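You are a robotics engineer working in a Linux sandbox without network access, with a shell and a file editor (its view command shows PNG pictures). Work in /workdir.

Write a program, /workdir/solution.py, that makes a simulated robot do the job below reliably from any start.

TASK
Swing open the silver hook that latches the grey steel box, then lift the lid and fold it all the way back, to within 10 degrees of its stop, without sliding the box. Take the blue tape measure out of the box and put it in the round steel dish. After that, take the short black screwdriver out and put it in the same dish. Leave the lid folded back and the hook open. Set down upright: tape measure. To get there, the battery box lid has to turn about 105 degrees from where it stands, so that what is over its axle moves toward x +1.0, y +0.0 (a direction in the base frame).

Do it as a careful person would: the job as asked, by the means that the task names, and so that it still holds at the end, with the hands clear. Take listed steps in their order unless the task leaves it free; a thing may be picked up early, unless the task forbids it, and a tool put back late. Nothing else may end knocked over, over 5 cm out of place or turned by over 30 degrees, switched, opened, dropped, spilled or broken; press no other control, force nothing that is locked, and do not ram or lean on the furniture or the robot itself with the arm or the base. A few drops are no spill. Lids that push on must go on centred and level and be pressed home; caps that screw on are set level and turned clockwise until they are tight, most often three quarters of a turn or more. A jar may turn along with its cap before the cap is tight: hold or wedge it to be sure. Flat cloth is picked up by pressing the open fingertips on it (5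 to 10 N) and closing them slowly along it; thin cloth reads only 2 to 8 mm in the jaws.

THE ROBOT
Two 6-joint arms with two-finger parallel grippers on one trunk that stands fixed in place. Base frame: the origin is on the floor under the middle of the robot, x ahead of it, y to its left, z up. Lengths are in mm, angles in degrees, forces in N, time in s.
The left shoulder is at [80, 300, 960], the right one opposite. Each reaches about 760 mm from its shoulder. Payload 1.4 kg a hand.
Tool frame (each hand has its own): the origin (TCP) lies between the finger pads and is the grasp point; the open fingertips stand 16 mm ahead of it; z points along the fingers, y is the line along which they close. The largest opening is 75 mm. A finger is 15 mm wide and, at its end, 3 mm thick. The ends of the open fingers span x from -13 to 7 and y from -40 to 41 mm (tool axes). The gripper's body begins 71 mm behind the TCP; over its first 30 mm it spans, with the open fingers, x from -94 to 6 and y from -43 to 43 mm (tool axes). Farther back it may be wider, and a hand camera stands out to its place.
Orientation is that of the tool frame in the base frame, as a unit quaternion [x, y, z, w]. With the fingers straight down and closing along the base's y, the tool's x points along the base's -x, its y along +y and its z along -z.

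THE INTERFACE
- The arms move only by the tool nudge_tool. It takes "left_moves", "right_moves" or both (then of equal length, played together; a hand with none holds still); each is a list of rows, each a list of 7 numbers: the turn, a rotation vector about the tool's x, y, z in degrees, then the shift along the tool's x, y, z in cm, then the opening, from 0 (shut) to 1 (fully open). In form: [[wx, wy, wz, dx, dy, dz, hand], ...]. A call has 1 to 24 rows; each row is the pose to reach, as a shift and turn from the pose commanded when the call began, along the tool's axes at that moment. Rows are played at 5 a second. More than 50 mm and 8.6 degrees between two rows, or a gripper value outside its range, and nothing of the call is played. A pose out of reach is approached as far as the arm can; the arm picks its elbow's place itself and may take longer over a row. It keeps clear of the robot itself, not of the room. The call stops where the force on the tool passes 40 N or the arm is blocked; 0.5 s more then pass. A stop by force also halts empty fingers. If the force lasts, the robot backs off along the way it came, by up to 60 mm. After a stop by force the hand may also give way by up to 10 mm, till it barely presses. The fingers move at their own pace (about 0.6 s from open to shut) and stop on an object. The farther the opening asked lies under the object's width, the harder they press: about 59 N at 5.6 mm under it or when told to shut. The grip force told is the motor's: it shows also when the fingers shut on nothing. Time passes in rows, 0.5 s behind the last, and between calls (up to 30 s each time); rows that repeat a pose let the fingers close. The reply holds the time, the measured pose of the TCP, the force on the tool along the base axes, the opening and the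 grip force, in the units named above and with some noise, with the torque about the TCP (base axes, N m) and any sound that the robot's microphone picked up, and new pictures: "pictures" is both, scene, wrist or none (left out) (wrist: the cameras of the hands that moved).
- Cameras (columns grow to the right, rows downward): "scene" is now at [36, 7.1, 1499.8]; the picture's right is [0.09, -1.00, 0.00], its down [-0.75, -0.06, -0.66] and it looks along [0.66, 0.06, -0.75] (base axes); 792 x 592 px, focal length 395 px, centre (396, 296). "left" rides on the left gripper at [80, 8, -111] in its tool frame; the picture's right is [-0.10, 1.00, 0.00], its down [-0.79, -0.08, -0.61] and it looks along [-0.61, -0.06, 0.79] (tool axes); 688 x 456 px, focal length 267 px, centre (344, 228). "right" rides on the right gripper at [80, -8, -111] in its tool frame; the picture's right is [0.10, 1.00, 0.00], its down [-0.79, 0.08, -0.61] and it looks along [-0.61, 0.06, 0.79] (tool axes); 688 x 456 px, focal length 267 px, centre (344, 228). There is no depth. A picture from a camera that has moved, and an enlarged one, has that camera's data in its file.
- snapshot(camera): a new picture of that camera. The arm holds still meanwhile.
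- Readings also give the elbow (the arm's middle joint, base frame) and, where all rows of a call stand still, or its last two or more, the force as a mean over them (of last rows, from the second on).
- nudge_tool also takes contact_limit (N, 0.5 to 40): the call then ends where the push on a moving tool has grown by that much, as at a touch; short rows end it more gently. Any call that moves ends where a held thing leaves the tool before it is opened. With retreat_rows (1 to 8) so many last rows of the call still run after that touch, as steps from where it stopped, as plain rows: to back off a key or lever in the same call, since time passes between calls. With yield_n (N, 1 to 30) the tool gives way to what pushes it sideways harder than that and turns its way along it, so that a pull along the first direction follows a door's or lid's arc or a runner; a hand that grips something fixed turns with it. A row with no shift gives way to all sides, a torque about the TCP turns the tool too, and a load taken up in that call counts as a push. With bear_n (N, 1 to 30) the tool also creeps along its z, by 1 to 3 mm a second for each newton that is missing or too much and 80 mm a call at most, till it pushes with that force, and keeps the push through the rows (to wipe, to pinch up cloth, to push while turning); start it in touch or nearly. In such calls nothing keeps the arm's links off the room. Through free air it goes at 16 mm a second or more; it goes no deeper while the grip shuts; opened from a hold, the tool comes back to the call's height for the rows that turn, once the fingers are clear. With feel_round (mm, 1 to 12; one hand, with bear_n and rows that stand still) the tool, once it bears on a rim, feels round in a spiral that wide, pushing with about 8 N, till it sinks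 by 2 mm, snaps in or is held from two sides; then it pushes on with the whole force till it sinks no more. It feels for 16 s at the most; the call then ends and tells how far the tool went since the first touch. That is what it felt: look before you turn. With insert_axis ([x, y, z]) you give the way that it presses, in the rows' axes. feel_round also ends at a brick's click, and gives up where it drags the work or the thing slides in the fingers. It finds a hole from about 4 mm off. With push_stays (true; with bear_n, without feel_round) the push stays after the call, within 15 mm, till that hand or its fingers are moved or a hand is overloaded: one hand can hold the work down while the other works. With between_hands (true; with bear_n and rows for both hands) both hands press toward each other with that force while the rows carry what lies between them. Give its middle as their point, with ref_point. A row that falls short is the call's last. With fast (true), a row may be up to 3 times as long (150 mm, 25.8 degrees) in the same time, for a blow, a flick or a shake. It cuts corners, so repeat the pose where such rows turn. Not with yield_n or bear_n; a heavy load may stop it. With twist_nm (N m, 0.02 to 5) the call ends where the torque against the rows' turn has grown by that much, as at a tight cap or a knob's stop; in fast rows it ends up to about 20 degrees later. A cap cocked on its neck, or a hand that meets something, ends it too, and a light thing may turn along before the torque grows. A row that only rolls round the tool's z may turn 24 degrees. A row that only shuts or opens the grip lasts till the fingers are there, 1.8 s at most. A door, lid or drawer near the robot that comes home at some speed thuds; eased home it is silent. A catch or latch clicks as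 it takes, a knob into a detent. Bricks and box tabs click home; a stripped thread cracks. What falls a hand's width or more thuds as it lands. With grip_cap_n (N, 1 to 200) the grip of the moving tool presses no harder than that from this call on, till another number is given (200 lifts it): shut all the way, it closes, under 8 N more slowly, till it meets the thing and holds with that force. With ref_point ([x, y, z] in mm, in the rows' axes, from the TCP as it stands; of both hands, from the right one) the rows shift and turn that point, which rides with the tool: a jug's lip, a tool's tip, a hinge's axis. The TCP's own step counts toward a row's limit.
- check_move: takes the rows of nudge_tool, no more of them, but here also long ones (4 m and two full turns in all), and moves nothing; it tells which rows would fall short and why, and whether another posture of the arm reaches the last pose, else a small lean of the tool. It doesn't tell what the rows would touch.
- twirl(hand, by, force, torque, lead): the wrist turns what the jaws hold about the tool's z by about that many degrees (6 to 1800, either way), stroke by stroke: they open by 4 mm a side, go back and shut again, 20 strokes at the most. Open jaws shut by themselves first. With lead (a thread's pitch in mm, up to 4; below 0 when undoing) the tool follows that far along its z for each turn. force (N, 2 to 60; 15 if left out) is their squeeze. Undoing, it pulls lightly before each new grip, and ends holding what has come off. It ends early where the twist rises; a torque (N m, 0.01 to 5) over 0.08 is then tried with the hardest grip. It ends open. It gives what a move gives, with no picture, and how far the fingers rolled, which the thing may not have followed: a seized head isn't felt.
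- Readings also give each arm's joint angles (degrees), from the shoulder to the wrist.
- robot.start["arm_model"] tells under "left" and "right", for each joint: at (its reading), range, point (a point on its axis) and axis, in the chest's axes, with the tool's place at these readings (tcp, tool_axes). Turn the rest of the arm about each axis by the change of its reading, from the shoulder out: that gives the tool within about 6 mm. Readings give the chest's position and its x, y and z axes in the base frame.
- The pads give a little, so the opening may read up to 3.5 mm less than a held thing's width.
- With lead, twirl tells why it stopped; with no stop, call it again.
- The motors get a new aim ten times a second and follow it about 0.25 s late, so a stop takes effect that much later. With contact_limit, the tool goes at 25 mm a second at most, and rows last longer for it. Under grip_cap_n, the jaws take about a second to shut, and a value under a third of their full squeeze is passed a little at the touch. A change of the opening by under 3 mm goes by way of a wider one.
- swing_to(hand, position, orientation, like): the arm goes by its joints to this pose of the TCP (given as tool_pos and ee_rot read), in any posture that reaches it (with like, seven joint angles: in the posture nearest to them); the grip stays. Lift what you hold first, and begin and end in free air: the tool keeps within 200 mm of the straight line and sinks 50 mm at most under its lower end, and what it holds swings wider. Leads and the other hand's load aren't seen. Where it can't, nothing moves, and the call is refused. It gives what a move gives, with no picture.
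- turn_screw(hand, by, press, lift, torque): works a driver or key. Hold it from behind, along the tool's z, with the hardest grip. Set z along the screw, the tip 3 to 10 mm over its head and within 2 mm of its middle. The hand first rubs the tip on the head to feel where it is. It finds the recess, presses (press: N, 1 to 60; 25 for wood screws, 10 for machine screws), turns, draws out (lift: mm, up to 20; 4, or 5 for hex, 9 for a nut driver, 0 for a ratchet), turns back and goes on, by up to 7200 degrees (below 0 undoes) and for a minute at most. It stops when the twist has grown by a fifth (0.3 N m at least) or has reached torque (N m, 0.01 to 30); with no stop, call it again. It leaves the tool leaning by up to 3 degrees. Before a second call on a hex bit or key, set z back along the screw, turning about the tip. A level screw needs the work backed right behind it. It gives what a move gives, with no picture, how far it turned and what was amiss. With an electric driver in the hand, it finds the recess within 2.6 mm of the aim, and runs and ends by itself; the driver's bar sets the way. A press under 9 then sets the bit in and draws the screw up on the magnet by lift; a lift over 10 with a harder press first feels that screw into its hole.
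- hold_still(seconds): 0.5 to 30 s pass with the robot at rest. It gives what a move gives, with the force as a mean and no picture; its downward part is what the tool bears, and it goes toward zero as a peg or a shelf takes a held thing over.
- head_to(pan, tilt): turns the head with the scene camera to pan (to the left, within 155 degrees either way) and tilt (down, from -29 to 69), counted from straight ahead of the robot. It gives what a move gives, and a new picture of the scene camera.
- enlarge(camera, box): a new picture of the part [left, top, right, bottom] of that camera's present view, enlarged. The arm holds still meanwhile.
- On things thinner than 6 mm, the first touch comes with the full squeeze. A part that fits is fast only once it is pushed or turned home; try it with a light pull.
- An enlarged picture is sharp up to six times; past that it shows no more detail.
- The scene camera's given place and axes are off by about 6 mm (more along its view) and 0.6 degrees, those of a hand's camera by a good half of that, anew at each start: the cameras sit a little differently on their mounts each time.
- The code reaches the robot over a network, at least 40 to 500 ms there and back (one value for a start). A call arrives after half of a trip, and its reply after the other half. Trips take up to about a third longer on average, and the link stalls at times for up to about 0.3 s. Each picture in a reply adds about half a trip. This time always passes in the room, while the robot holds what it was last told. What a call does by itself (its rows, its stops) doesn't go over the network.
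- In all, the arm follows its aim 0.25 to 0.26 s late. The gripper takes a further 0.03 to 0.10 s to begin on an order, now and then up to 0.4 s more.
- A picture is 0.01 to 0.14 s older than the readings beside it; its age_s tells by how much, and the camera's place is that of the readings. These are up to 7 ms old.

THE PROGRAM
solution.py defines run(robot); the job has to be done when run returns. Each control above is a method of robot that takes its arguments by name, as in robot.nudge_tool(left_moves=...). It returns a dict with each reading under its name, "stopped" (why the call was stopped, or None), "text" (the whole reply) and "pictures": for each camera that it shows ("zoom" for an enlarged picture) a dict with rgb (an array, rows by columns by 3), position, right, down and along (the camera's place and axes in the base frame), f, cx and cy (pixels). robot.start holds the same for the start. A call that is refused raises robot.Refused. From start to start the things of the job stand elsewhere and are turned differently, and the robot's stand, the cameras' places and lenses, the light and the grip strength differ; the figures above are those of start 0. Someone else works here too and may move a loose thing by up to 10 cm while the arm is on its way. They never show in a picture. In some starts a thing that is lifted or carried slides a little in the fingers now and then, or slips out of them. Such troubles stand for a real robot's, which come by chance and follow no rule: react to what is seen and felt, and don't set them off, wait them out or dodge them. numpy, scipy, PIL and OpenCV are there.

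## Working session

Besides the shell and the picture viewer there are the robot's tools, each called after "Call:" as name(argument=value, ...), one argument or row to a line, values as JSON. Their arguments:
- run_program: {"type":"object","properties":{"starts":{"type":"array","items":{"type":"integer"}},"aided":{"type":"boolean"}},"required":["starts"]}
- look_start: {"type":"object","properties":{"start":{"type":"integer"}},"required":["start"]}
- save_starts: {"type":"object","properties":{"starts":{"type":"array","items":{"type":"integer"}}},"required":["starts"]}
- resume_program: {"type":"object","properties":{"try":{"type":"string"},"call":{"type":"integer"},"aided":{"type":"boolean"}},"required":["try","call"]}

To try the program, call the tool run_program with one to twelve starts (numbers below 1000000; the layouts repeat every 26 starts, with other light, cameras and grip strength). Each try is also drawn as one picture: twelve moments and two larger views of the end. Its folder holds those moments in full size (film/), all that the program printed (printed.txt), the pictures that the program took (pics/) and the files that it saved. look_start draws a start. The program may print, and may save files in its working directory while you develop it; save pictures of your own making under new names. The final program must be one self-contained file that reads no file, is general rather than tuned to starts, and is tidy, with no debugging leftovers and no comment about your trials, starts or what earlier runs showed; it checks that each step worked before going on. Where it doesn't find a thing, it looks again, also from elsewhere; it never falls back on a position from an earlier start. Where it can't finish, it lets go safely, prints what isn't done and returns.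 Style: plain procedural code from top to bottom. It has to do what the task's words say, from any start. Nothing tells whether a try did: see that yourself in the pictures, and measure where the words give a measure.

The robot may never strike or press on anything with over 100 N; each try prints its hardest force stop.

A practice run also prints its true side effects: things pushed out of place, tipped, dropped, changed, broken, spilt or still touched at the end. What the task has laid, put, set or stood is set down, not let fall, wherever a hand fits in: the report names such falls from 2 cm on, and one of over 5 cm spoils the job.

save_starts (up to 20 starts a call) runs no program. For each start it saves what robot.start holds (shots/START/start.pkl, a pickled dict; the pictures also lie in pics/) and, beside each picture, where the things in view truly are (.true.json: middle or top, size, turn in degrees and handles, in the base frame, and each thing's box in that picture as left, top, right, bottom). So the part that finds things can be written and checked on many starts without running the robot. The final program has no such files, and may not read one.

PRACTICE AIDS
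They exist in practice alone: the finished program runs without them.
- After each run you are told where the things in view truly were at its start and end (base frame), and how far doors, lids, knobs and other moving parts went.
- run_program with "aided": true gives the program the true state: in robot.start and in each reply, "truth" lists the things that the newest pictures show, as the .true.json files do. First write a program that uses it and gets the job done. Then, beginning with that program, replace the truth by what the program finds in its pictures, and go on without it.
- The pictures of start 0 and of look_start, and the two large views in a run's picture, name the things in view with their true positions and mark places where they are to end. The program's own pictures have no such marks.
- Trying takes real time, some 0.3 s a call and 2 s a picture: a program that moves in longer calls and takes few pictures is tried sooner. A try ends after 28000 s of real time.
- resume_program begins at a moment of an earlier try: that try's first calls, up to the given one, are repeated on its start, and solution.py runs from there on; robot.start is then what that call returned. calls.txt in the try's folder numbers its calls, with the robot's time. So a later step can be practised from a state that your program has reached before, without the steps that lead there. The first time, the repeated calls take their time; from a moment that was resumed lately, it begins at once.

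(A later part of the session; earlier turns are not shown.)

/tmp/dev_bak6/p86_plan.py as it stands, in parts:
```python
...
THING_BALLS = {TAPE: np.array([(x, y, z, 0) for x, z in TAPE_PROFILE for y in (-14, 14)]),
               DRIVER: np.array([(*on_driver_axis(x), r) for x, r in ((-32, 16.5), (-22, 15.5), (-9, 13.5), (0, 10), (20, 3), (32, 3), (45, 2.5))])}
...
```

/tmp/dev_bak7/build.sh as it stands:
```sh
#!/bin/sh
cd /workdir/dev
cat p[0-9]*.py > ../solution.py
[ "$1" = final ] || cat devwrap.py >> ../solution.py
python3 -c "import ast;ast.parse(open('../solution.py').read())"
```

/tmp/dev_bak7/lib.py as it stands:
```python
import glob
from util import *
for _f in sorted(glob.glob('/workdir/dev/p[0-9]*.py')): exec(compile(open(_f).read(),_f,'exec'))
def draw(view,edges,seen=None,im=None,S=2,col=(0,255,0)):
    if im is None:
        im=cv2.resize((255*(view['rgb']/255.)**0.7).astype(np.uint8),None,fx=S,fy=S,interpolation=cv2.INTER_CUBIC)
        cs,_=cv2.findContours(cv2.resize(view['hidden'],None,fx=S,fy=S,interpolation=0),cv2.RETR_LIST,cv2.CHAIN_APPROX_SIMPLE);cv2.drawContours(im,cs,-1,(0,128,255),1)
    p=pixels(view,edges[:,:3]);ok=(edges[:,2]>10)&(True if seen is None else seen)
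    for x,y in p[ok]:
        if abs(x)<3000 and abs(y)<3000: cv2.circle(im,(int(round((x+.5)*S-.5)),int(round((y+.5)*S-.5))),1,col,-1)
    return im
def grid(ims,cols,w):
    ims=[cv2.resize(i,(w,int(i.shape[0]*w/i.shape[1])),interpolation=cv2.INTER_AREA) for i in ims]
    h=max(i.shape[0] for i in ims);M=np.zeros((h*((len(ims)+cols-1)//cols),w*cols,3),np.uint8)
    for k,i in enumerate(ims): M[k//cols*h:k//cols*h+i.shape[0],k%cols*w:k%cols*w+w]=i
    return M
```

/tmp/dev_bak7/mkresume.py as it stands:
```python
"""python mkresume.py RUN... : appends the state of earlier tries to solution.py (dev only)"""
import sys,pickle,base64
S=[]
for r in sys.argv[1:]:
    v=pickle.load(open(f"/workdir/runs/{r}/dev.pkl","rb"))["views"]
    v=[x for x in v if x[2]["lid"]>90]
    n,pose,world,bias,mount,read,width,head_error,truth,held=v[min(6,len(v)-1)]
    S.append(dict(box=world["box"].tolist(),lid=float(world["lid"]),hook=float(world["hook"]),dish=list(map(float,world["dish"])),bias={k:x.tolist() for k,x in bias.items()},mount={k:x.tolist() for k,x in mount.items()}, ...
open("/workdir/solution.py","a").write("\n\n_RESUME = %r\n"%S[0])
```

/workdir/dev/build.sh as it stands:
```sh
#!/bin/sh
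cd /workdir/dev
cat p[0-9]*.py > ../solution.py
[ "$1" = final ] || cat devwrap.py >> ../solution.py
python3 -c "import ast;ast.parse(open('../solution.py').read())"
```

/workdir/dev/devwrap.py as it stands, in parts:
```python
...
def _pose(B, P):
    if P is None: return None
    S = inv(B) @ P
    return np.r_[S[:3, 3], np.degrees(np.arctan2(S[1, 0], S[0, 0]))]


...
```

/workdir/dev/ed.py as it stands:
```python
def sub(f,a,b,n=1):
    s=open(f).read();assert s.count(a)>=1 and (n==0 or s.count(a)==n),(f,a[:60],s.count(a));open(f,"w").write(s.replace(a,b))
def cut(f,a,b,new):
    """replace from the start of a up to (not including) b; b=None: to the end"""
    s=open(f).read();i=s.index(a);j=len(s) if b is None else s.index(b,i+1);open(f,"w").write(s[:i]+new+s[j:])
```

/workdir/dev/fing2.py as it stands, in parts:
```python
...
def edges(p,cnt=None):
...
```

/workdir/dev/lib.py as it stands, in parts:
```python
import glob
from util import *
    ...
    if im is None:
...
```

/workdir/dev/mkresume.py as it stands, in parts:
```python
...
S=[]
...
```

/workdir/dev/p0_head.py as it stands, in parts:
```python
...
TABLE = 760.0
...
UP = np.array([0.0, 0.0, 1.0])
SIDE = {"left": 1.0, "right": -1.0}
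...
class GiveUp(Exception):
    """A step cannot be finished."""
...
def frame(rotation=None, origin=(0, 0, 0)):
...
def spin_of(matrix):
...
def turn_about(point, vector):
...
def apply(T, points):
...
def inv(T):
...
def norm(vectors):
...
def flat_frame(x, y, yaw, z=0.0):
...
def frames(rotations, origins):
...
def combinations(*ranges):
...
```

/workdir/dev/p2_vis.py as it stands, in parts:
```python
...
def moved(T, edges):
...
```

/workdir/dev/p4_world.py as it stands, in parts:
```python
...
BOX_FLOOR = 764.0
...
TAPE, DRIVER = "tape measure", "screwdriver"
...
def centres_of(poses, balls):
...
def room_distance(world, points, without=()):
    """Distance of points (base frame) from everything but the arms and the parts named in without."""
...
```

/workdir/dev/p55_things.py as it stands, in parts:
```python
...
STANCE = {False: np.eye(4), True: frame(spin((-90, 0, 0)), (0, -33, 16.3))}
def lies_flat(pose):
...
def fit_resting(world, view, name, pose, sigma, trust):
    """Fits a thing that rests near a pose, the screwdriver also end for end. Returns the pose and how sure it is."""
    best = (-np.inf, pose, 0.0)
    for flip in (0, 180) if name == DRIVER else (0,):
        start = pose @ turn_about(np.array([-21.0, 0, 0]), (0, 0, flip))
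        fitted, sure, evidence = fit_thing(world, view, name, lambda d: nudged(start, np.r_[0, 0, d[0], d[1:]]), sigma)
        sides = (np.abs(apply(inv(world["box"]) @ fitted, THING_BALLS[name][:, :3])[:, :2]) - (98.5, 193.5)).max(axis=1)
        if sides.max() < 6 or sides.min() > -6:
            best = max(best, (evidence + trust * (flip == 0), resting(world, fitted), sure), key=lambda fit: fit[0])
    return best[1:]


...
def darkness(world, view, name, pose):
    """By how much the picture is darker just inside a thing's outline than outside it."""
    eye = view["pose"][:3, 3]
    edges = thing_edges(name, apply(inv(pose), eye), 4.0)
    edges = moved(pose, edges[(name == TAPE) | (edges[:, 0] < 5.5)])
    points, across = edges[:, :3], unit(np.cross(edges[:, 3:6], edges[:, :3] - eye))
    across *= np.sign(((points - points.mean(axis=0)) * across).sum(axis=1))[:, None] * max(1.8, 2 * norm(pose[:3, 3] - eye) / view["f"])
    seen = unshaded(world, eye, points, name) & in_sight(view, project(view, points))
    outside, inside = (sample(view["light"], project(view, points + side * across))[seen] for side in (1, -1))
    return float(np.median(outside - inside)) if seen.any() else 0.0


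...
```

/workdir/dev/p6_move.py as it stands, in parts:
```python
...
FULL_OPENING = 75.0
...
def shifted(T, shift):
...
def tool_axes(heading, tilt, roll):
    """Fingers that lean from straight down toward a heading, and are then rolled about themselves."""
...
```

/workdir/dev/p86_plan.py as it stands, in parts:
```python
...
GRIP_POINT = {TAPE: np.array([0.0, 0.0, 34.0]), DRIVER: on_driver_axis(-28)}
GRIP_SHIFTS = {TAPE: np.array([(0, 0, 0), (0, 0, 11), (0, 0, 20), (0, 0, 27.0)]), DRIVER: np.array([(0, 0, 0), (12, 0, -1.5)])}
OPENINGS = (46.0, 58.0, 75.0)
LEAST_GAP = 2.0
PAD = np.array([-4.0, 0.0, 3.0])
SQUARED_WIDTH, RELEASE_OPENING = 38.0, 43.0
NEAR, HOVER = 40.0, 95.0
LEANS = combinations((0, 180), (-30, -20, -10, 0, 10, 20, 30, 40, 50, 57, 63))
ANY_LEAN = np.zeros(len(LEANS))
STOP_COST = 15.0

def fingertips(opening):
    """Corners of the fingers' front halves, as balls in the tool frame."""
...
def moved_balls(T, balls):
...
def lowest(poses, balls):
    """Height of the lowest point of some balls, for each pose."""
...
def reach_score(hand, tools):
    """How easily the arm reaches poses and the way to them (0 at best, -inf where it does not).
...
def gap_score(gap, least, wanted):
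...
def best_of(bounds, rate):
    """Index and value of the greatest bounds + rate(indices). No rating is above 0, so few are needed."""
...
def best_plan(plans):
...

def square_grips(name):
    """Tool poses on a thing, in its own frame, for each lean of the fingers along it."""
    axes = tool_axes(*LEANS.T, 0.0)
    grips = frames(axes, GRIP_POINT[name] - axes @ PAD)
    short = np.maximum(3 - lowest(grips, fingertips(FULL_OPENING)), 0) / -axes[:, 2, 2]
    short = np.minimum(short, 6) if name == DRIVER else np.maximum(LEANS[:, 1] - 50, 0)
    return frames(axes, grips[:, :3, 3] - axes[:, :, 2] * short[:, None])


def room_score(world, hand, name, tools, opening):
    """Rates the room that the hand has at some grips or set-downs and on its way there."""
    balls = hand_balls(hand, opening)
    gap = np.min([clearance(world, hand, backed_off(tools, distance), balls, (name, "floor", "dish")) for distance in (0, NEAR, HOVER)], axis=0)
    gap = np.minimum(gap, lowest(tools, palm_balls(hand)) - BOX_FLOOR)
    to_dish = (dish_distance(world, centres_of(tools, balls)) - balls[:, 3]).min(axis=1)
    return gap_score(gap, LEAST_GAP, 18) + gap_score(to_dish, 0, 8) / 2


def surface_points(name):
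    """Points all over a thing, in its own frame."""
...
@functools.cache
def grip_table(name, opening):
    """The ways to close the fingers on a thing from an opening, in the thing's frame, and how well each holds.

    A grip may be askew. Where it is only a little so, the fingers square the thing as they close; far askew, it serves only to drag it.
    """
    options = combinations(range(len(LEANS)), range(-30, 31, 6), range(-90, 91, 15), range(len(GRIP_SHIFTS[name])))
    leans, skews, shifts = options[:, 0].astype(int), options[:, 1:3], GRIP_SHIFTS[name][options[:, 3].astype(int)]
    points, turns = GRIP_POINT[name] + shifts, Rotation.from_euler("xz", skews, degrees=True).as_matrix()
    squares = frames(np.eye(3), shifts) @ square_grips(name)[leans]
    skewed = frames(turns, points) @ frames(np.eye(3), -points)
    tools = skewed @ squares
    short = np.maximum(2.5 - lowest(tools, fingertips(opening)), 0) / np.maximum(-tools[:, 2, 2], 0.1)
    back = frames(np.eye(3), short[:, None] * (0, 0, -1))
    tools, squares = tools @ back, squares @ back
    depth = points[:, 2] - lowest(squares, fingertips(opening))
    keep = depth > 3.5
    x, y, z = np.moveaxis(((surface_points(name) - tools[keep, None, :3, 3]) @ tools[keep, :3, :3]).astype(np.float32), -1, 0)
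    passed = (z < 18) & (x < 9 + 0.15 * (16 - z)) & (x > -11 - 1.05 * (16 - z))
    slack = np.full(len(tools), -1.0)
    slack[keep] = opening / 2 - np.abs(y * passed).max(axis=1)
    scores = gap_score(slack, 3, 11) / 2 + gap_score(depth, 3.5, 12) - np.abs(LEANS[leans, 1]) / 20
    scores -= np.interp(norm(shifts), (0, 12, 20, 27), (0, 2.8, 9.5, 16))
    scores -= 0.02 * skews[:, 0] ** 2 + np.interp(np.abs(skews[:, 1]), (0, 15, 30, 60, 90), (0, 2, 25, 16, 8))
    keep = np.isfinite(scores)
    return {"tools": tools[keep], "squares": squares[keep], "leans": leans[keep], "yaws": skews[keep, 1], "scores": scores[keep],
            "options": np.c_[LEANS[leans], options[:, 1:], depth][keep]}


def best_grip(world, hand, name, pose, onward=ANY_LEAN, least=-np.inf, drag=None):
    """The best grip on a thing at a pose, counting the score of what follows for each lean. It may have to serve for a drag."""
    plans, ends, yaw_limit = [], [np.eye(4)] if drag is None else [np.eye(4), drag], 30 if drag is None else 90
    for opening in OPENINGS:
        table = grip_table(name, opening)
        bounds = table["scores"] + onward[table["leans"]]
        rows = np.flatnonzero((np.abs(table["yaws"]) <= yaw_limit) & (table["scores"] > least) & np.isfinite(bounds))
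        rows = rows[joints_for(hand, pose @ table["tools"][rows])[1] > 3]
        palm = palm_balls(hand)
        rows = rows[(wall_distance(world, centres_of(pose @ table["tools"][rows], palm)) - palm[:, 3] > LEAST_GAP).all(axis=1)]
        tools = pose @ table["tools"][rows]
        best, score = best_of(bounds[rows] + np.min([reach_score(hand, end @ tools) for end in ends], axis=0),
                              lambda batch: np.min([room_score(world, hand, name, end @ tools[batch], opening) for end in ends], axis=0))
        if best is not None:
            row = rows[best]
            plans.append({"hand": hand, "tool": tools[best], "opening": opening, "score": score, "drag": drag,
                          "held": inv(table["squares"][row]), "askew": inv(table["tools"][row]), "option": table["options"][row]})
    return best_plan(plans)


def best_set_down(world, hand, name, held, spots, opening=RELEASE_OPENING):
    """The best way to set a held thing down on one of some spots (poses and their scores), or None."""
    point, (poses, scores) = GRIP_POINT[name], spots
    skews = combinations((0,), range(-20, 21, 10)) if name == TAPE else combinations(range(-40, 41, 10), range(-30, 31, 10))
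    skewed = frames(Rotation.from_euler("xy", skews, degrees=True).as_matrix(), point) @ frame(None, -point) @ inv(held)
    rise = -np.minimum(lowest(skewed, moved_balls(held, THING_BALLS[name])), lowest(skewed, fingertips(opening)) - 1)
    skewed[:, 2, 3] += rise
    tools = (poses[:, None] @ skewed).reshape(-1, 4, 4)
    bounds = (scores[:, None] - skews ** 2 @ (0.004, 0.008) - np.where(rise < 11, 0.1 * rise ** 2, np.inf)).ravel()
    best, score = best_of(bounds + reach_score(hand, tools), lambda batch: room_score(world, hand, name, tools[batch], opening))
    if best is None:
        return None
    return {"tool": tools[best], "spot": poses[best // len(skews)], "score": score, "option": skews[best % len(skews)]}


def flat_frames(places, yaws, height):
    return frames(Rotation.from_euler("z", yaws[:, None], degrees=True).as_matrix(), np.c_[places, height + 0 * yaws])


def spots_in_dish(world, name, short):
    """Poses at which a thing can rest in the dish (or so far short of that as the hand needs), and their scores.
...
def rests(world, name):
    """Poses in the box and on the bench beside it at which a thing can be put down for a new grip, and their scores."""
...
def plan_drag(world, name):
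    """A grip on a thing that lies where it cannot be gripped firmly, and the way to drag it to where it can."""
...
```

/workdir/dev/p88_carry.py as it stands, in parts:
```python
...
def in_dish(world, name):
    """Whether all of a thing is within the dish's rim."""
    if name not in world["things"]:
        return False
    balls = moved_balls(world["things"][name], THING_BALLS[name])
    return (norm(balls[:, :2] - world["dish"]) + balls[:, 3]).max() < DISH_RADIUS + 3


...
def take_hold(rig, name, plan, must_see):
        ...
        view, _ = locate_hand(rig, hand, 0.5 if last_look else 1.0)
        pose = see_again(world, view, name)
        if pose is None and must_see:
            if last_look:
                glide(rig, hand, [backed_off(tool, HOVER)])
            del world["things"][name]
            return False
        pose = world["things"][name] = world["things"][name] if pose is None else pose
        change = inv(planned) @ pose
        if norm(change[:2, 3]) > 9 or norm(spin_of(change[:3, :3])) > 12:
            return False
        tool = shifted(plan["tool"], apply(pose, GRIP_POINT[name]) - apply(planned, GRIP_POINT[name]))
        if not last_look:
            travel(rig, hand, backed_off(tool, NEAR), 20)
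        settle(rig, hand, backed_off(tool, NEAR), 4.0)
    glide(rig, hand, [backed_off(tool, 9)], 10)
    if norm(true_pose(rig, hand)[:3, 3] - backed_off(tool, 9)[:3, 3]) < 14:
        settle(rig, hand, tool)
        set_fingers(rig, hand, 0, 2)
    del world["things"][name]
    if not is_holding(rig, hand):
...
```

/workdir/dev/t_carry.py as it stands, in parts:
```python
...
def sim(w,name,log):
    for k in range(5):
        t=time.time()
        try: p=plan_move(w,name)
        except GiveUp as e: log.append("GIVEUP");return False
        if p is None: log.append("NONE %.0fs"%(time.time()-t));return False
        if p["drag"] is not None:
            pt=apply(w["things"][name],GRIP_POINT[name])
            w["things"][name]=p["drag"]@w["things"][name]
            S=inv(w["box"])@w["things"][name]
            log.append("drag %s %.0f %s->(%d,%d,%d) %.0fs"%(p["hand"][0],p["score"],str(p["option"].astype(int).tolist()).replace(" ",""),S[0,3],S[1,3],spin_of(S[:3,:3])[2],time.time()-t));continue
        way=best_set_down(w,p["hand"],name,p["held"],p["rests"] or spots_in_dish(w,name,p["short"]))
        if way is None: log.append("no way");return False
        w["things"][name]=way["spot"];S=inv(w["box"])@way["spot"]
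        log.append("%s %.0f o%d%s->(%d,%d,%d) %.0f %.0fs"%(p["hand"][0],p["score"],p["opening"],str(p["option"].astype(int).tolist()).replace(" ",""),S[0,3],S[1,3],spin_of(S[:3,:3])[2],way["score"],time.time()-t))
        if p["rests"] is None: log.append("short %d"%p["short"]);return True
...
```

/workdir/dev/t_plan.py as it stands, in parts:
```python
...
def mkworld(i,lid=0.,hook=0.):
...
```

View /workdir/pics/flat.png

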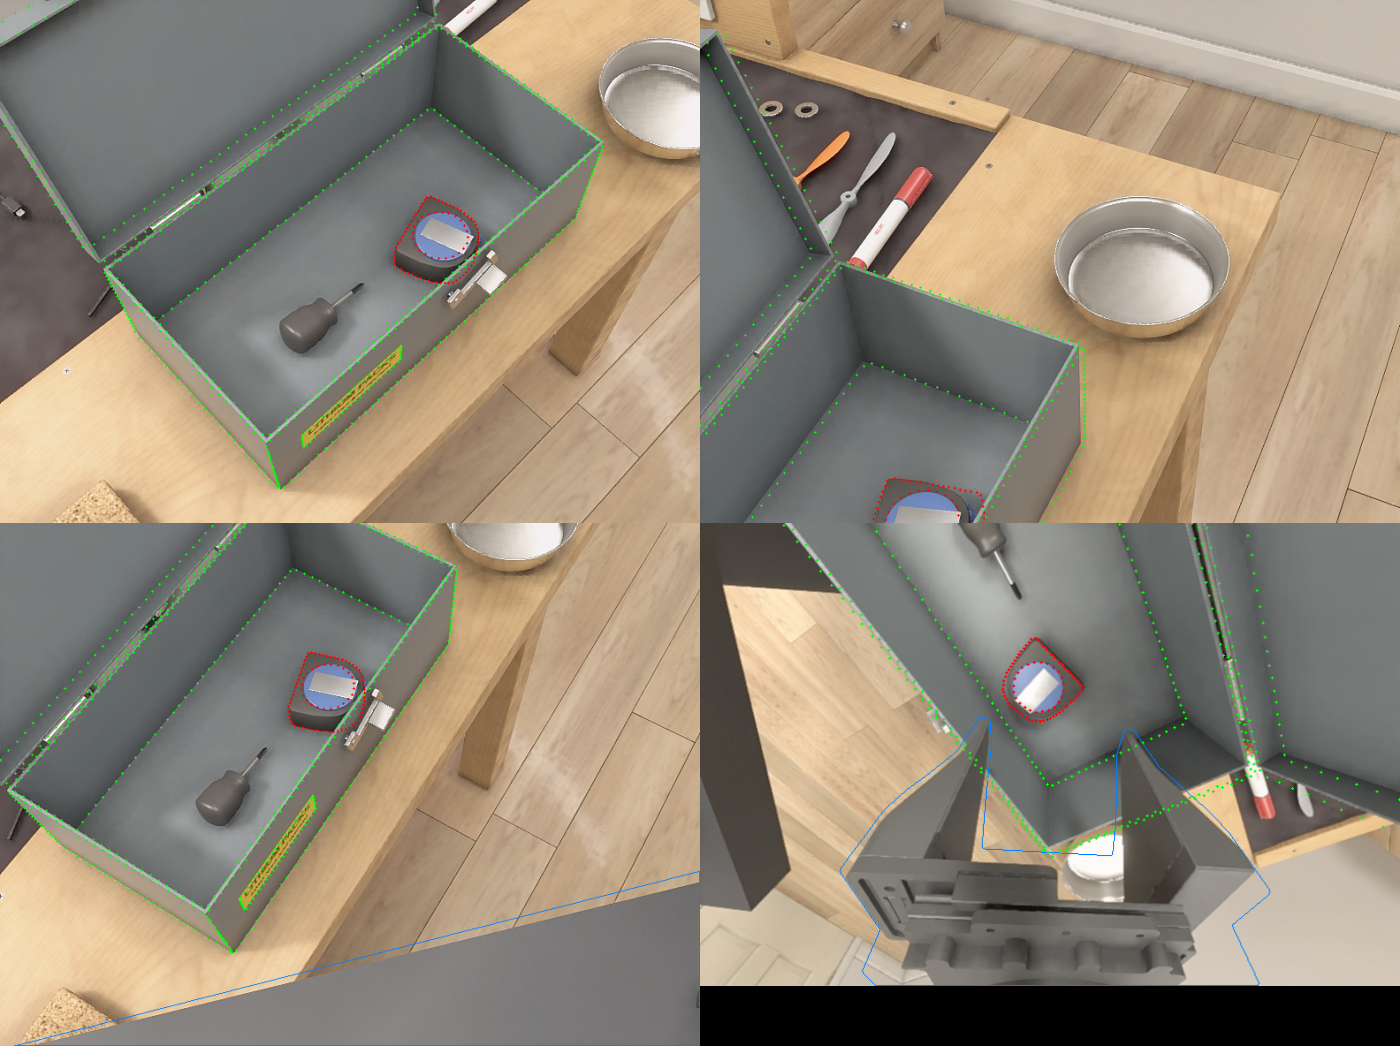

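```bash
cd /workdir/dev; python - <<'EOF'
from ed import *
f="p55_things.py"
cut(f,'''    """Fits a thing that rests near a pose, the screwdriver''','''        fitted, sure, evidence''','''    """Fits a thing that rests near a pose, also turned in the ways that look much alike. Returns the pose and how sure it is."""
    best = (-np.inf, pose, 0.0)
    middle = apply(pose, (-21, 0, 0) if name == DRIVER else (0, 0, 32))
    for flip in (0, 180) if name == DRIVER else (0, 90, -90) if lies_flat(pose) else (0,):
        start = turn_about(middle, flip * UP) @ pose
''')
sub(f,"edges = moved(pose, edges[(name == TAPE) | (edges[:, 0] < 5.5)])","edges = moved(pose, edges[np.hypot(edges[:, 0], edges[:, 2] - 31) > 26.5 if name == TAPE else edges[:, 0] < 5.5])")
f="p86_plan.py"
cut(f,"GRIP_SHIFTS = {","OPENINGS =",'''# Where a grip may lie from the grip point (x, y, z), and its cost. A flat tape measure fits the jaws sideways only toward its round end.
GRIP_SHIFTS = {(TAPE, False): [(0, 0, 0, 0), (0, 0, 11, 2.6), (0, 0, 20, 9.5), (0, 0, 27, 16)],
               (TAPE, True): [(0, -1, 0, 0), (0, 18, 0, 0), (0, 22, 0, 2), (0, -1, 8, 3), (0, 18, 8, 3)],
               (DRIVER, False): [(0, 0, 0, 0), (12, 0, -1.5, 2.8)]}
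''')
cut(f,"LEANS = comb","STOP_COST",'''LEANS = {False: combinations((0, 180), (-30, -20, -10, 0, 10, 20, 30, 40, 50, 57, 63)),
         True: combinations((0, 90, 180, 270), range(-30, 51, 10))}
ANY_LEAN = np.zeros(len(LEANS[True]))
''')
cut(f,"def square_grips(name):","def room_score",'''def square_grips(name, flat):
    """Tool poses on a thing, seen from the ground under it, for each lean of the fingers along it."""
    axes = tool_axes(*LEANS[flat].T, 0.0)
    grips = frames(axes, apply(STANCE[flat], GRIP_POINT[name]) - axes @ PAD)
    short = np.maximum(3 - lowest(grips, fingertips(FULL_OPENING)), 0) / -axes[:, 2, 2]
    short = np.minimum(short, 6) if name == DRIVER or flat else np.maximum(LEANS[flat][:, 1] - 50, 0)
    return frames(axes, grips[:, :3, 3] - axes[:, :, 2] * short[:, None])


''')
cut(f,"def grip_table(name, opening):","def best_grip",'''def grip_table(name, flat, opening):
    """The ways to close the fingers on a thing from an opening, in the thing's frame, and how well each holds.

    A grip may be askew. Where it is only a little so, the fingers square the thing as they close; far askew, it serves only to drag it.
    """
    places, stance = np.array(GRIP_SHIFTS[name, flat], float), STANCE[flat]
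    skew_ranges = ((-6, 0, 6), range(-30, 31, 10)) if flat else (range(-30, 31, 6), range(-90, 91, 15))
    options = combinations(range(len(LEANS[flat])), *skew_ranges, range(len(places)))
    leans, skews, places = options[:, 0].astype(int), options[:, 1:3], places[options[:, 3].astype(int)]
    points, turns = apply(stance, GRIP_POINT[name]) + places[:, :3], Rotation.from_euler("xz", skews, degrees=True).as_matrix()
    squares = frames(np.eye(3), places[:, :3]) @ square_grips(name, flat)[leans]
    tools = frames(turns, points) @ frames(np.eye(3), -points) @ squares
    short = np.maximum(2.5 - lowest(tools, fingertips(opening)), 0) / np.maximum(-tools[:, 2, 2], 0.1)
    back = frames(np.eye(3), short[:, None] * (0, 0, -1))
    depth = points[:, 2] - lowest(squares @ back, fingertips(opening))
    tools, squares = inv(stance) @ tools @ back, inv(stance) @ squares @ back
    keep = depth > 3.5
    x, y, z = np.moveaxis(((surface_points(name) - tools[keep, None, :3, 3]) @ tools[keep, :3, :3]).astype(np.float32), -1, 0)
    passed = (z < 18) & (x < 9 + 0.15 * (16 - z)) & (x > -11 - 1.05 * (16 - z))
    slack = np.full(len(tools), -1.0)
    slack[keep] = opening / 2 - np.abs(y * passed).max(axis=1)
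    scores = gap_score(slack, 3, 5 if flat else 11) / 2 + gap_score(depth, 3.5, 12) - np.abs(LEANS[flat][leans, 1]) / 20 - places[:, 3]
    scores -= 0.02 * skews[:, 0] ** 2 + np.interp(np.abs(skews[:, 1]), (0, 15, 30, 60, 90), (0, 2, 25, 16, 8))
    keep = np.isfinite(scores)
    return {"tools": tools[keep], "squares": squares[keep], "leans": leans[keep], "yaws": skews[keep, 1], "scores": scores[keep],
            "options": np.c_[LEANS[flat][leans], options[:, 1:], depth, slack][keep]}


''')
sub(f,"table = grip_table(name, opening)","table = grip_table(name, lies_flat(pose), opening)")
EOF
python - <<'EOF'
from lib import *
np.set_printoptions(precision=1,suppress=True,linewidth=200)
for o in OPENINGS: print(o,len(grip_table(TAPE,True,o)["scores"]),len(grip_table(TAPE,False,o)["scores"]))
t=grip_table(TAPE,True,75.)
for k in range(36):
    m=t["leans"]==k
    if m.any():
        i=np.flatnonzero(m)[np.argmax(t["scores"][m])]
        print(t["options"][i],"%.1f"%t["scores"][i],"yaws",sorted(set(t["yaws"][m].astype(int).tolist())),t["tools"][i][:3,3])
EOF
```

```text
46.0 0 388
58.0 0 2240
75.0 195 5308
[  0.  -30.    0.    0.    0.   13.3   4.5] -1.9 yaws [0] [-1.7 -5.1 33. ]
[  0.  -20.    0.    0.    0.   13.3   4.5] -1.4 yaws [0] [-2.5 -4.8 33. ]
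[  0.  -10.    0.    0.    0.   13.3   4.5] -0.9 yaws [0] [-3.4 -4.  33. ]
[ 0.   0.   0.   0.   0.  13.   4.5] -0.4 yaws [0] [-4. -3. 33.]
[ 0.  10.   0.   0.   0.  13.3  4.5] -0.9 yaws [0] [-4.7 -3.7 33. ]
[ 0.  20.   0.   0.   0.  13.3  4.5] -1.4 yaws [0] [-5.8 -4.1 33. ]
[ 0.  30.   0.   0.   0.  13.3  4.5] -1.9 yaws [0] [-7.  -4.1 33. ]
[ 0.  40.   0.   0.   0.  13.3  4.5] -2.4 yaws [0] [-8.1 -3.5 33. ]
[ 0.  50.   0.   0.   0.  13.3  4.5] -2.9 yaws [0] [-9.  -2.3 33. ]
[ 90.  -30.    6.    0.    1.   13.3   3.9] -4.3 yaws [0] [ 0.  -4.9 49.8]
[ 90.  -20.    0.    0.    1.   13.3   3.9] -3.1 yaws [0] [-0.  -4.8 49.5]
[ 90.  -10.    0.    0.    1.   13.3   3.9] -2.6 yaws [0] [-0.  -4.  48.6]
[90.   0.  -6.   0.   1.  13.   3.9] -2.8 yaws [0] [-0.  -3.4 48.3]
[90.  10.  -6.   0.   2.  13.3  3.9] -5.3 yaws [0] [-0.  -4.1 51.7]
[90.  20.   0.   0.   2.  13.3  3.2] -8.7 yaws [0] [-0.  -4.1 50.2]
[90.  30.  -6.   0.   4.  13.3  3.2] -10.9 yaws [0] [ -0.  -12.8  45.5]
[180.  -30.    0.    0.    0.   13.3   4.5] -1.9 yaws [0] [ 1.7 -5.1 33. ]
[180.  -20.    0.    0.    0.   13.3   4.5] -1.4 yaws [0] [ 2.5 -4.8 33. ]
[180.  -10.    0.    0.    0.   13.3   4.5] -0.9 yaws [0] [ 3.4 -4.  33. ]
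[180.    0.    0.    0.    0.   13.    4.5] -0.4 yaws [0] [ 4. -3. 33.]
[180.   10.    0.    0.    0.   13.3   4.5] -0.9 yaws [0] [ 4.7 -3.7 33. ]
[180.   20.    0.    0.    0.   13.3   4.5] -1.4 yaws [0] [ 5.8 -4.1 33. ]
[180.   30.    0.    0.    0.   13.3   4.5] -1.9 yaws [0] [ 7.  -4.1 33. ]
[180.   40.    0.    0.    0.   13.3   4.5] -2.4 yaws [0] [ 8.1 -3.5 33. ]
[180.   50.    0.    0.    0.   13.3   4.5] -2.9 yaws [0] [ 9.  -2.3 33. ]
[270.   10.   -6.    0.    2.   12.9   3.2] -8.9 yaws [0] [ 0.  -3.5 61.2]
[270.   20.   -6.    0.    2.   13.1   3.9] -5.8 yaws [0] [ 0.  -3.6 62.2]
[270.   30.   -6.    0.    1.   13.3   3.9] -4.3 yaws [0] [ 0.  -3.3 59.3]
[270.   40.    0.    0.    2.   13.3   5.5] -4.0 yaws [0] [ 0.  -3.5 64.1]
[270.   50.    0.    0.    2.   13.3   5.5] -4.5 yaws [0] [ 0.  -2.3 65. ]
```

```bash
cd /workdir/dev; diff <(cat /tmp/dev_bak7/p[0-9]*.py) <(cat p[0-9]*.py) | grep -c "^[<>]"; grep -n "flat" p55_things.py p86_plan.py p88_carry.py | grep -v "flat_frame" | cut -c1-170; sed -n '/^def best_set_down/,/^def plan_drag/p' p86_plan.py | grep -n "square_grips\|rests(\|ways_onward"
```

```text
80
p55_things.py:25:# A tape measure that has fallen may lie flat on a face. This is its pose then, seen from the ground under its middle.
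p55_things.py:29:def lies_flat(pose):
p55_things.py:38:    flat = rays @ np.array([right, np.cross(look, right)]).T / (rays @ look)[:, None]
p55_things.py:39:    ring = THING_HULLS[name][cv2.convexHull(flat.astype(np.float32), returnPoints=False)[:, 0]]
p55_things.py:64:    return frame(pose[:3, :3], (*pose[:2, 3], support_height(world, pose[:2, 3]) + STANCE[lies_flat(pose)][2, 3]))
p55_things.py:90:def thing_guesses(world, view, name, flat, middle, half):
p55_things.py:108:        turns = np.arange(0, 180 if name == TAPE and not flat else 360, 15)
p55_things.py:142:    for flip in (0, 180) if name == DRIVER else (0, 90, -90) if lies_flat(pose) else (0,):
p55_things.py:177:    for flat in (False, True) if name == TAPE else (False,):
p55_things.py:178:        for x, y, turn in thing_guesses(world, view, name, flat, middle, half):
p86_plan.py:6:# Where a grip may lie from the grip point (x, y, z), and its cost. A flat tape measure fits the jaws sideways only toward its round end.
p86_plan.py:75:def square_grips(name, flat):
p86_plan.py:77:    axes = tool_axes(*LEANS[flat].T, 0.0)
p86_plan.py:78:    grips = frames(axes, apply(STANCE[flat], GRIP_POINT[name]) - axes @ PAD)
p86_plan.py:80:    short = np.minimum(short, 6) if name == DRIVER or flat else np.maximum(LEANS[flat][:, 1] - 50, 0)
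p86_plan.py:105:def grip_table(name, flat, opening):
p86_plan.py:110:    places, stance = np.array(GRIP_SHIFTS[name, flat], float), STANCE[flat]
p86_plan.py:111:    skew_ranges = ((-6, 0, 6), range(-30, 31, 10)) if flat else (range(-30, 31, 6), range(-90, 91, 15))
p86_plan.py:112:    options = combinations(range(len(LEANS[flat])), *skew_ranges, range(len(places)))
p86_plan.py:115:    squares = frames(np.eye(3), places[:, :3]) @ square_grips(name, flat)[leans]
p86_plan.py:126:    scores = gap_score(slack, 3, 5 if flat else 11) / 2 + gap_score(depth, 3.5, 12) - np.abs(LEANS[flat][leans, 1]) / 20 - places[:, 3]
p86_plan.py:130:            "options": np.c_[LEANS[flat][leans], options[:, 1:], depth, slack][keep]}
p86_plan.py:137:        table = grip_table(name, lies_flat(pose), opening)
p86_plan.py:139:        rows = np.flatnonzero((np.abs(table["yaws"]) <= yaw_limit) & (table["scores"] > least) & np.isfinite(bounds))
44:def rests(world, name):
54:def ways_onward(world, name, spots):
56:    ways = {hand: [best_set_down(world, hand, name, inv(grip), spots) for grip in square_grips(name)] for hand in SIDE}
65:        onward = ways_onward(world, name, spots_in_dish(world, name, short))
80:        poses = rests(world, name)[0]
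85:        onward = ways_onward(world, name, spots)
```

```bash
cd /workdir/dev; python - <<'EOF'
from ed import *
f="p86_plan.py"
sub(f,"((-6, 0, 6), range(-30, 31, 10)) if flat","((0,), range(-18, 19, 6)) if flat")
cut(f,"def best_set_down(","def flat_frames",'''def best_set_down(world, hand, name, held, spots, opening):
    """The best way to set a held thing down on one of some spots (poses and their scores), or None."""
    poses, scores = spots
    stance = STANCE[lies_flat(poses[0])]
    point, held = apply(stance, GRIP_POINT[name]), held @ inv(stance)
    if name == DRIVER:
        skews, costs = combinations(range(-40, 41, 10), range(-30, 31, 10)), (0.004, 0.008)
    else:
        skews, costs = combinations((0,) if opening == RELEASE_OPENING else (-10, 0, 10), range(-20, 21, 10)), (0.05, 0.008)
    skewed = frames(Rotation.from_euler("xy", skews, degrees=True).as_matrix(), point) @ frame(None, -point) @ inv(held)
    rise = -np.minimum(lowest(skewed, moved_balls(held @ stance, THING_BALLS[name])), lowest(skewed, fingertips(opening)) - 1)
    skewed[:, 2, 3] += rise
    tools = (poses[:, None] @ inv(stance) @ skewed).reshape(-1, 4, 4)
    bounds = (scores[:, None] - skews ** 2 @ costs - np.where(rise < 11, 0.1 * rise ** 2, np.inf)).ravel()
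    best, score = best_of(bounds + reach_score(hand, tools), lambda batch: room_score(world, hand, name, tools[batch], opening))
    if best is None:
        return None
    return {"tool": tools[best], "spot": poses[best // len(skews)], "score": score, "option": skews[best % len(skews)]}


''')
cut(f,"def rests(world, name):","def plan_drag",'''def rests(world, name, flat=False):
    """Poses in the box and on the bench beside it at which a thing can be put down for a new grip, and their scores."""
    places = [(-10, -125), (-10, -60), (0, 10), (-110, -270), (-75, -255), (10, -255)]
    options = np.array([(u, v, yaw) for u, v in places for yaw in range(0, 180 if name == TAPE and not flat else 360, 15)], float)
    poses = world["box"] @ flat_frames(options[:, :2], options[:, 2], np.where(options[:, 1] < -195, TABLE, BOX_FLOOR)) @ STANCE[flat]
    balls = THING_BALLS[name]
    poses = poses[(room_distance(world, centres_of(poses, balls), (name, "floor")) - balls[:, 3]).min(axis=1) > 10]
    return poses, np.zeros(len(poses))


def ways_onward(world, name, flat, spots):
    """For each hand and each lean of its fingers on a thing, the score of the best way to set it down on some spots."""
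    table, scores = grip_table(name, flat, FULL_OPENING), {hand: np.full(len(LEANS[flat]), -np.inf) for hand in SIDE}
    for lean in np.unique(table["leans"]):
        held = inv(table["squares"][np.argmax(np.where(table["leans"] == lean, table["scores"], -np.inf))])
        for hand in SIDE:
            way = best_set_down(world, hand, name, held, spots, FULL_OPENING if flat else RELEASE_OPENING)
            scores[hand][lean] = way["score"] if way else -np.inf
    return scores


def plan_move(world, name):
    """The next grip on a thing and the spots to take it to: in the dish or, if need be, on the way to it.

    The plan is worked backward from the dish. A tape measure that lies flat is stood up at a stop on the way.
    """
    pose = world["things"][name]
    if not any(best_grip(world, hand, name, pose) for hand in SIDE):
        return plan_drag(world, name)
    for short in (0, 15, 30):
        onward = ways_onward(world, name, False, spots_in_dish(world, name, short))
        if np.isfinite(list(onward.values())).any():
            break
    else:
        raise GiveUp(f"no place in the dish is within reach for the {name}")

    def best_from(start, least=-np.inf):
        return best_plan([best_grip(world, hand, name, start, onward[hand], least) for hand in SIDE])

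    best, spots, flat = None, None, False
    for stops in range(4):
        plan = best_from(pose) if flat == lies_flat(pose) else None
        best = best_plan([best, plan and dict(plan, rests=spots, short=short)])
        if stops == 2 + flat or best and best["score"] > max(scores.max() for scores in onward.values()) - 2 * STOP_COST:
            return best or plan_drag(world, name)
        poses = rests(world, name, flat)[0]
        scores = np.array([plan["score"] - STOP_COST if plan else -np.inf for plan in (best_from(rest, -10) for rest in poses)])
        spots = poses, scores
        if name == TAPE and not flat:
            spots = np.concatenate([poses, poses @ flat_frame(0, 0, 180)]), np.tile(scores, 2)
        flat = lies_flat(pose)
        onward = ways_onward(world, name, flat, spots)


''')
f="p88_carry.py"
sub(f,'''        change = inv(planned) @ pose
        if norm(change[:2, 3]) > 9 or norm(spin_of(change[:3, :3])) > 12:
            return False
        tool = shifted(plan["tool"], apply(pose, GRIP_POINT[name]) - apply(planned, GRIP_POINT[name]))
''','''        shift = apply(pose, GRIP_POINT[name]) - apply(planned, GRIP_POINT[name])
        if norm(shift) > 9 or norm(spin_of(pose[:3, :3] @ planned[:3, :3].T)) > 12:
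            return False
        tool = pose @ inv(planned) @ plan["tool"] if lies_flat(pose) else shifted(plan["tool"], shift)
''')
sub(f,'''    """Whether all of a thing is within the dish's rim."""
    if name not in world["things"]:''','''    """Whether all of a thing is within the dish's rim, and the right way up."""
    if name not in world["things"] or lies_flat(world["things"][name]):''')
sub("t_carry.py",'''p["rests"] or spots_in_dish(w,name,p["short"]))''','''p["rests"] or spots_in_dish(w,name,p["short"]),75. if lies_flat(w["things"][name]) else RELEASE_OPENING)''')
sub("t_carry.py",'''S=inv(w["box"])@way["spot"]''','''S=inv(w["box"])@way["spot"]@inv(STANCE[lies_flat(way["spot"])])''')
sub("t_carry.py",'''log.append("%s %.0f o%d%s->''','''log.append(("F" if lies_flat(way["spot"]) else "")+"%s %.0f o%d%s->''')
EOF
cat > t_flat.py <<'EOF'
from t_carry import *
def case(seed):
    rng=np.random.default_rng(5000+seed)
    i=seed%26;w=mkworld(i,105.,70.);B=w["box"]
    w["things"]={DRIVER:B@flat_frame(-10,60,-90,764)}
    while True:
        yaw=(rng.choice([-90,90])+rng.normal()*25) if rng.random()<0.7 else rng.uniform(-180,180)
        l=np.r_[rng.uniform(-55,50),rng.uniform(-150,-30),yaw].round()
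        P=B@flat_frame(*l,764)@STANCE[True];balls=THING_BALLS[TAPE]
        if (room_distance(w,centres_of(P[None],balls),("floor",))-balls[:,3]).min()>1:
            w["things"][TAPE]=P;return i,w,l
if __name__=="__main__":
  for seed in range(int(sys.argv[1]),int(sys.argv[2])):
    i,w,l=case(seed);log=[];ok=sim(w,TAPE,log)
    print("OK  " if ok else "FAIL",seed,"L%d"%i,l," | ".join(log),flush=True)
EOF
(timeout 500 python t_flat.py 0 13 > o1.txt 2>&1 &) ; timeout 500 python t_flat.py 13 26 > o2.txt 2>&1; sleep 5; cat o1.txt o2.txt | cut -c1-230
```

```text
FAIL 0 L0 [ -53. -129. -107.] NONE 1s
OK   1 L1 [  6. -58.  73.] r -52 o75[270,20,0,0,4,13,3]->(-110,-270,-15) -28 15s | r -2 o58[0,20,0,0,0,15,12]->(26,-397,-45) -1 1s | short 0
OK   2 L2 [ -38. -114.   95.] Fl -53 o75[270,10,0,0,4,13,3]->(-110,-270,89) -41 14s | r -23 o75[270,40,0,0,2,13,5]->(-110,-270,-120) -18 10s | r -2 o75[180,30,0,0,0,16,21]->(-80,-361,165) -0 1s | short 0
FAIL 3 L3 [-25. -99. -89.] NONE 0s
OK   4 L4 [  12. -142.   84.] Fr -46 o75[0,10,0,0,3,13,4]->(-110,-270,75) -41 13s | l -24 o75[270,50,0,0,4,13,5]->(-75,-254,-29) -24 12s | r -1 o58[0,0,6,0,0,13,10]->(17,-315,14) -0 2s | short 0
OK   5 L5 [  5. -41. -92.] Fr -62 o75[180,10,0,0,0,13,4]->(10,-255,149) -61 13s | r -31 o75[270,40,0,0,1,13,3]->(-10,-125,180) -26 10s | r -4 o58[180,10,0,0,1,14,12]->(-78,-397,180) -1 2s | short 0
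OK   6 L6 [ -3. -97. -19.] Fl -56 o75[270,30,0,0,2,13,3]->(-10,-124,0) -50 13s | r -35 o75[270,40,0,0,4,13,3]->(-10,-125,180) -26 9s | r -11 o58[180,30,0,0,1,16,12]->(-97,-388,149) -3 1s | short 0
OK   7 L7 [ -43.  -83. -180.] Fl -56 o75[180,20,0,0,3,13,4]->(-110,-270,180) -50 26s | r -33 o75[270,30,0,0,4,13,3]->(-75,-254,-90) -24 18s | r -4 o58[180,40,0,0,0,17,12]->(-2,-396,-75) -2 2s | short 0
FAIL 8 L8 [ -26. -147. -132.] NONE 1s
FAIL 9 L9 [ -25. -103.  -45.] NONE 1s
OK   10 L10 [-49. -42. 141.] Fr -60 o75[180,-20,0,0,0,13,4]->(-75,-254,149) -53 23s | l -25 o75[90,-30,0,0,4,13,3]->(-110,-270,-105) -18 16s | r -1 o75[180,20,0,0,0,15,21]->(68,-311,-90) -0 2s | short 0
OK   11 L11 [-34. -31.  90.] Fr -72 o75[270,10,0,0,4,13,3]->(0,10,-165) -63 23s | r -48 o75[270,40,0,0,1,13,3]->(-75,-254,75) -45 16s | r -19 o75[0,30,12,15,0,16,12]->(4,-329,-14) -3 2s | short 0
OK   12 L12 [-28. -96. 174.] r -54 o75[270,20,0,0,4,13,3]->(-75,-254,-90) -27 20s | r -2 o58[180,40,0,0,0,17,12]->(20,-361,-90) -0 2s | short 0
OK   13 L13 [ -25. -125.   87.] Fr -64 o75[270,20,0,0,1,13,3]->(0,10,180) -47 13s | r -29 o75[90,-30,0,0,2,13,3]->(10,-255,-45) -17 6s | r -2 o75[0,0,6,0,0,13,18]->(-44,-342,-45) -0 1s | short 0
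OK   14 L14 [  2. -66. 102.] Fl -126 o75[180,30,0,0,0,13,4]->(-10,-59,75) -124 9s | Fl -108 o75[270,30,0,0,4,13,3]->(-10,-124,14) -88 6s | r -71 o75[270,50,0,0,1,13,3]->(-75,-255,-45) -57 5s | r -31 o58[0,30,12,0,0,16,8]->(-70,-34
FAIL 15 L15 [ -10. -104.  -41.] NONE 1s
OK   16 L16 [-26. -68. 164.] Fr -74 o75[180,-10,0,0,0,13,4]->(-75,-254,149) -48 24s | l -25 o75[90,-30,0,0,4,13,3]->(-110,-270,-105) -18 18s | r -1 o75[180,20,0,0,0,15,21]->(45,-429,-105) -0 2s | short 0
FAIL 17 L17 [ 12. -87. -72.] NONE 1s
OK   18 L18 [ -19. -126. -133.] Fl -79 o75[180,0,0,6,3,13,3]->(-110,-270,119) -41 32s | l -22 o75[270,40,0,0,2,13,5]->(-110,-270,-60) -18 15s | r -3 o58[180,40,6,0,0,17,10]->(36,-358,165) -0 2s | short 0
OK   19 L19 [ -27.  -77. -113.] Fr -83 o75[180,0,0,0,0,13,4]->(-10,-59,89) -73 19s | r -54 o75[270,30,0,0,4,13,3]->(0,10,-15) -48 14s | r -12 o58[0,20,6,0,1,15,11]->(-18,-352,-59) -0 1s | short 0
OK   20 L20 [  -8.  -94. -118.] Fr -58 o75[180,0,0,0,3,13,4]->(-109,-270,89) -47 19s | r -28 o75[90,-20,0,0,1,13,3]->(-109,-270,14) -24 13s | r -1 o58[180,0,0,0,0,13,12]->(-83,-428,-29) -1 2s | short 0
OK   21 L21 [  21. -102.  119.] Fl -88 o75[180,40,0,0,0,13,4]->(-109,-270,105) -81 9s | r -45 o75[270,40,0,0,2,13,5]->(-110,-270,-45) -41 6s | r -21 o58[0,57,6,0,1,12,11]->(-39,-404,-14) -13 1s | short 0
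OK   22 L22 [ -16.  -67. -118.] Fr -117 o75[180,0,0,0,0,13,4]->(-10,-124,180) -116 14s | Fr -82 o75[270,10,0,0,4,13,3]->(0,9,-165) -73 10s | r -58 o75[270,40,0,0,1,13,3]->(10,-254,29) -54 11s | r -16 o58[0,30,6,-15,1,16,7]->(-20,-
OK   23 L23 [ -51. -101.  -75.] Fl -55 o75[90,10,0,0,4,13,3]->(-110,-270,119) -46 15s | l -22 o75[270,40,0,0,2,13,5]->(-110,-270,-60) -18 10s | r -3 o58[180,40,6,0,0,17,10]->(4,-333,165) -0 1s | short 0
OK   24 L24 [ -22. -109.  -80.] Fr -67 o75[180,20,0,0,3,13,4]->(-110,-270,-105) -49 19s | r -33 o75[270,30,0,0,2,13,3]->(-75,-254,-90) -27 11s | r -5 o58[180,40,0,0,0,17,12]->(6,-417,-75) -3 1s | short 0
OK   25 L25 [ 44. -83.  66.] Fr -71 o75[90,-10,0,0,2,13,3]->(-9,-124,-14) -53 7s | r -37 o75[90,-20,0,0,1,13,3]->(0,10,14) -31 5s | r -11 o58[0,10,0,0,1,14,12]->(-76,-377,135) -1 1s | short 0
```

```bash
cd /workdir/dev; sed -i 's/return np.r_\[S\[:3, 3\], np.degrees(np.arctan2(S\[1, 0\], S\[0, 0\]))\]/if lies_flat(S): S = S @ inv(STANCE[True]); S[2, 3] += 1000\n    return np.r_[S[:3, 3], np.degrees(np.arctan2(S[1, 0], S[0, 0]))]/' devwrap.py; ./build.sh; python mkresume.py 020_start136
```

```text
(no output)
```

Call:
resume_program(
  try="020_start136",
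  call=91,
  aided=true,
)

```text
start 136: the program ran to its end; ended at 564 s after 163 calls; force stops 0; side effects: none; picture: runs/023_start136/film.png
truly, at the start (base frame, mm): battery box hook middle [360.0, -75.0, 880.0], turned to 0.0 degrees (shut 0.0, open 70.0); battery box lid middle [429.0, 7.0, 904.0], turned to -0.0 degrees (shut 0.0, open 105.0); dish top [629.0, -306.0, 774.0], turned -107.0 degrees; steel parts dish middle [629.0, -306.0, 781.0], turned -107.0 degrees; 4 mm hex key middle [421.0, 258.0, 762.0], turned -25.0 degrees; small screw middle [477.0, 278.0, 762.0], turned -25.0 degrees; small screw middle [500.0, 307.0, 762.0], turned 30.0 degrees; small screw middle [510.0, 280.0, 762.0], turned 85.0 degrees; logger's USB plug middle [499.0, 359.0, 764.0], turned 141.0 degrees; small battery middle [541.0, 216.0, 778.0], turned -137.0 degrees; balance wire middle [584.0, 282.0, 776.0]; balance wire middle [584.0, 281.0, 775.0]; big battery middle [325.0, 495.0, 781.0], turned -167.0 degrees; small battery's balance plug middle [602.0, 311.0, 769.0], turned -35.0 degrees; battery lead middle [621.0, 269.0, 774.0]; balance wire middle [414.0, 531.0, 780.0]
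truly, at the end (base frame, mm): battery box hook middle [373.0, -88.0, 857.0], turned to 70.0 degrees (shut 0.0, open 70.0); battery box lid middle [535.0, 113.0, 980.0], turned to 105.0 degrees (shut 0.0, open 105.0); tape measure middle [639.0, -339.0, 807.0], turned -163.0 degrees; dish top [629.0, -306.0, 774.0], turned -107.0 degrees; stubby screwdriver middle [617.0, -298.0, 790.0], turned -133.0 degrees; steel parts dish middle [629.0, -306.0, 781.0], turned -107.0 degrees
truly, parts that move: battery box hook turns from 0 (shut) to 70 (open) degrees: 0 at the start, 0 to 70 on the way, 70 at the end; battery box lid turns from 0 (shut) to 105 (open) degrees: -0 at the start, -0 to 105 on the way, 105 at the end; motor bell turns from 0 (shut) to 360 (open) degrees: 0 at the start, 0 to 0 on the way, 0 at the end; cell key slides from 0 (shut) to 2 (open) mm: -0 at the start, -0 to -0 on the way, -0 at the end
Done: hook open, lid folded back, tape measure and screwdriver in the dish.
```

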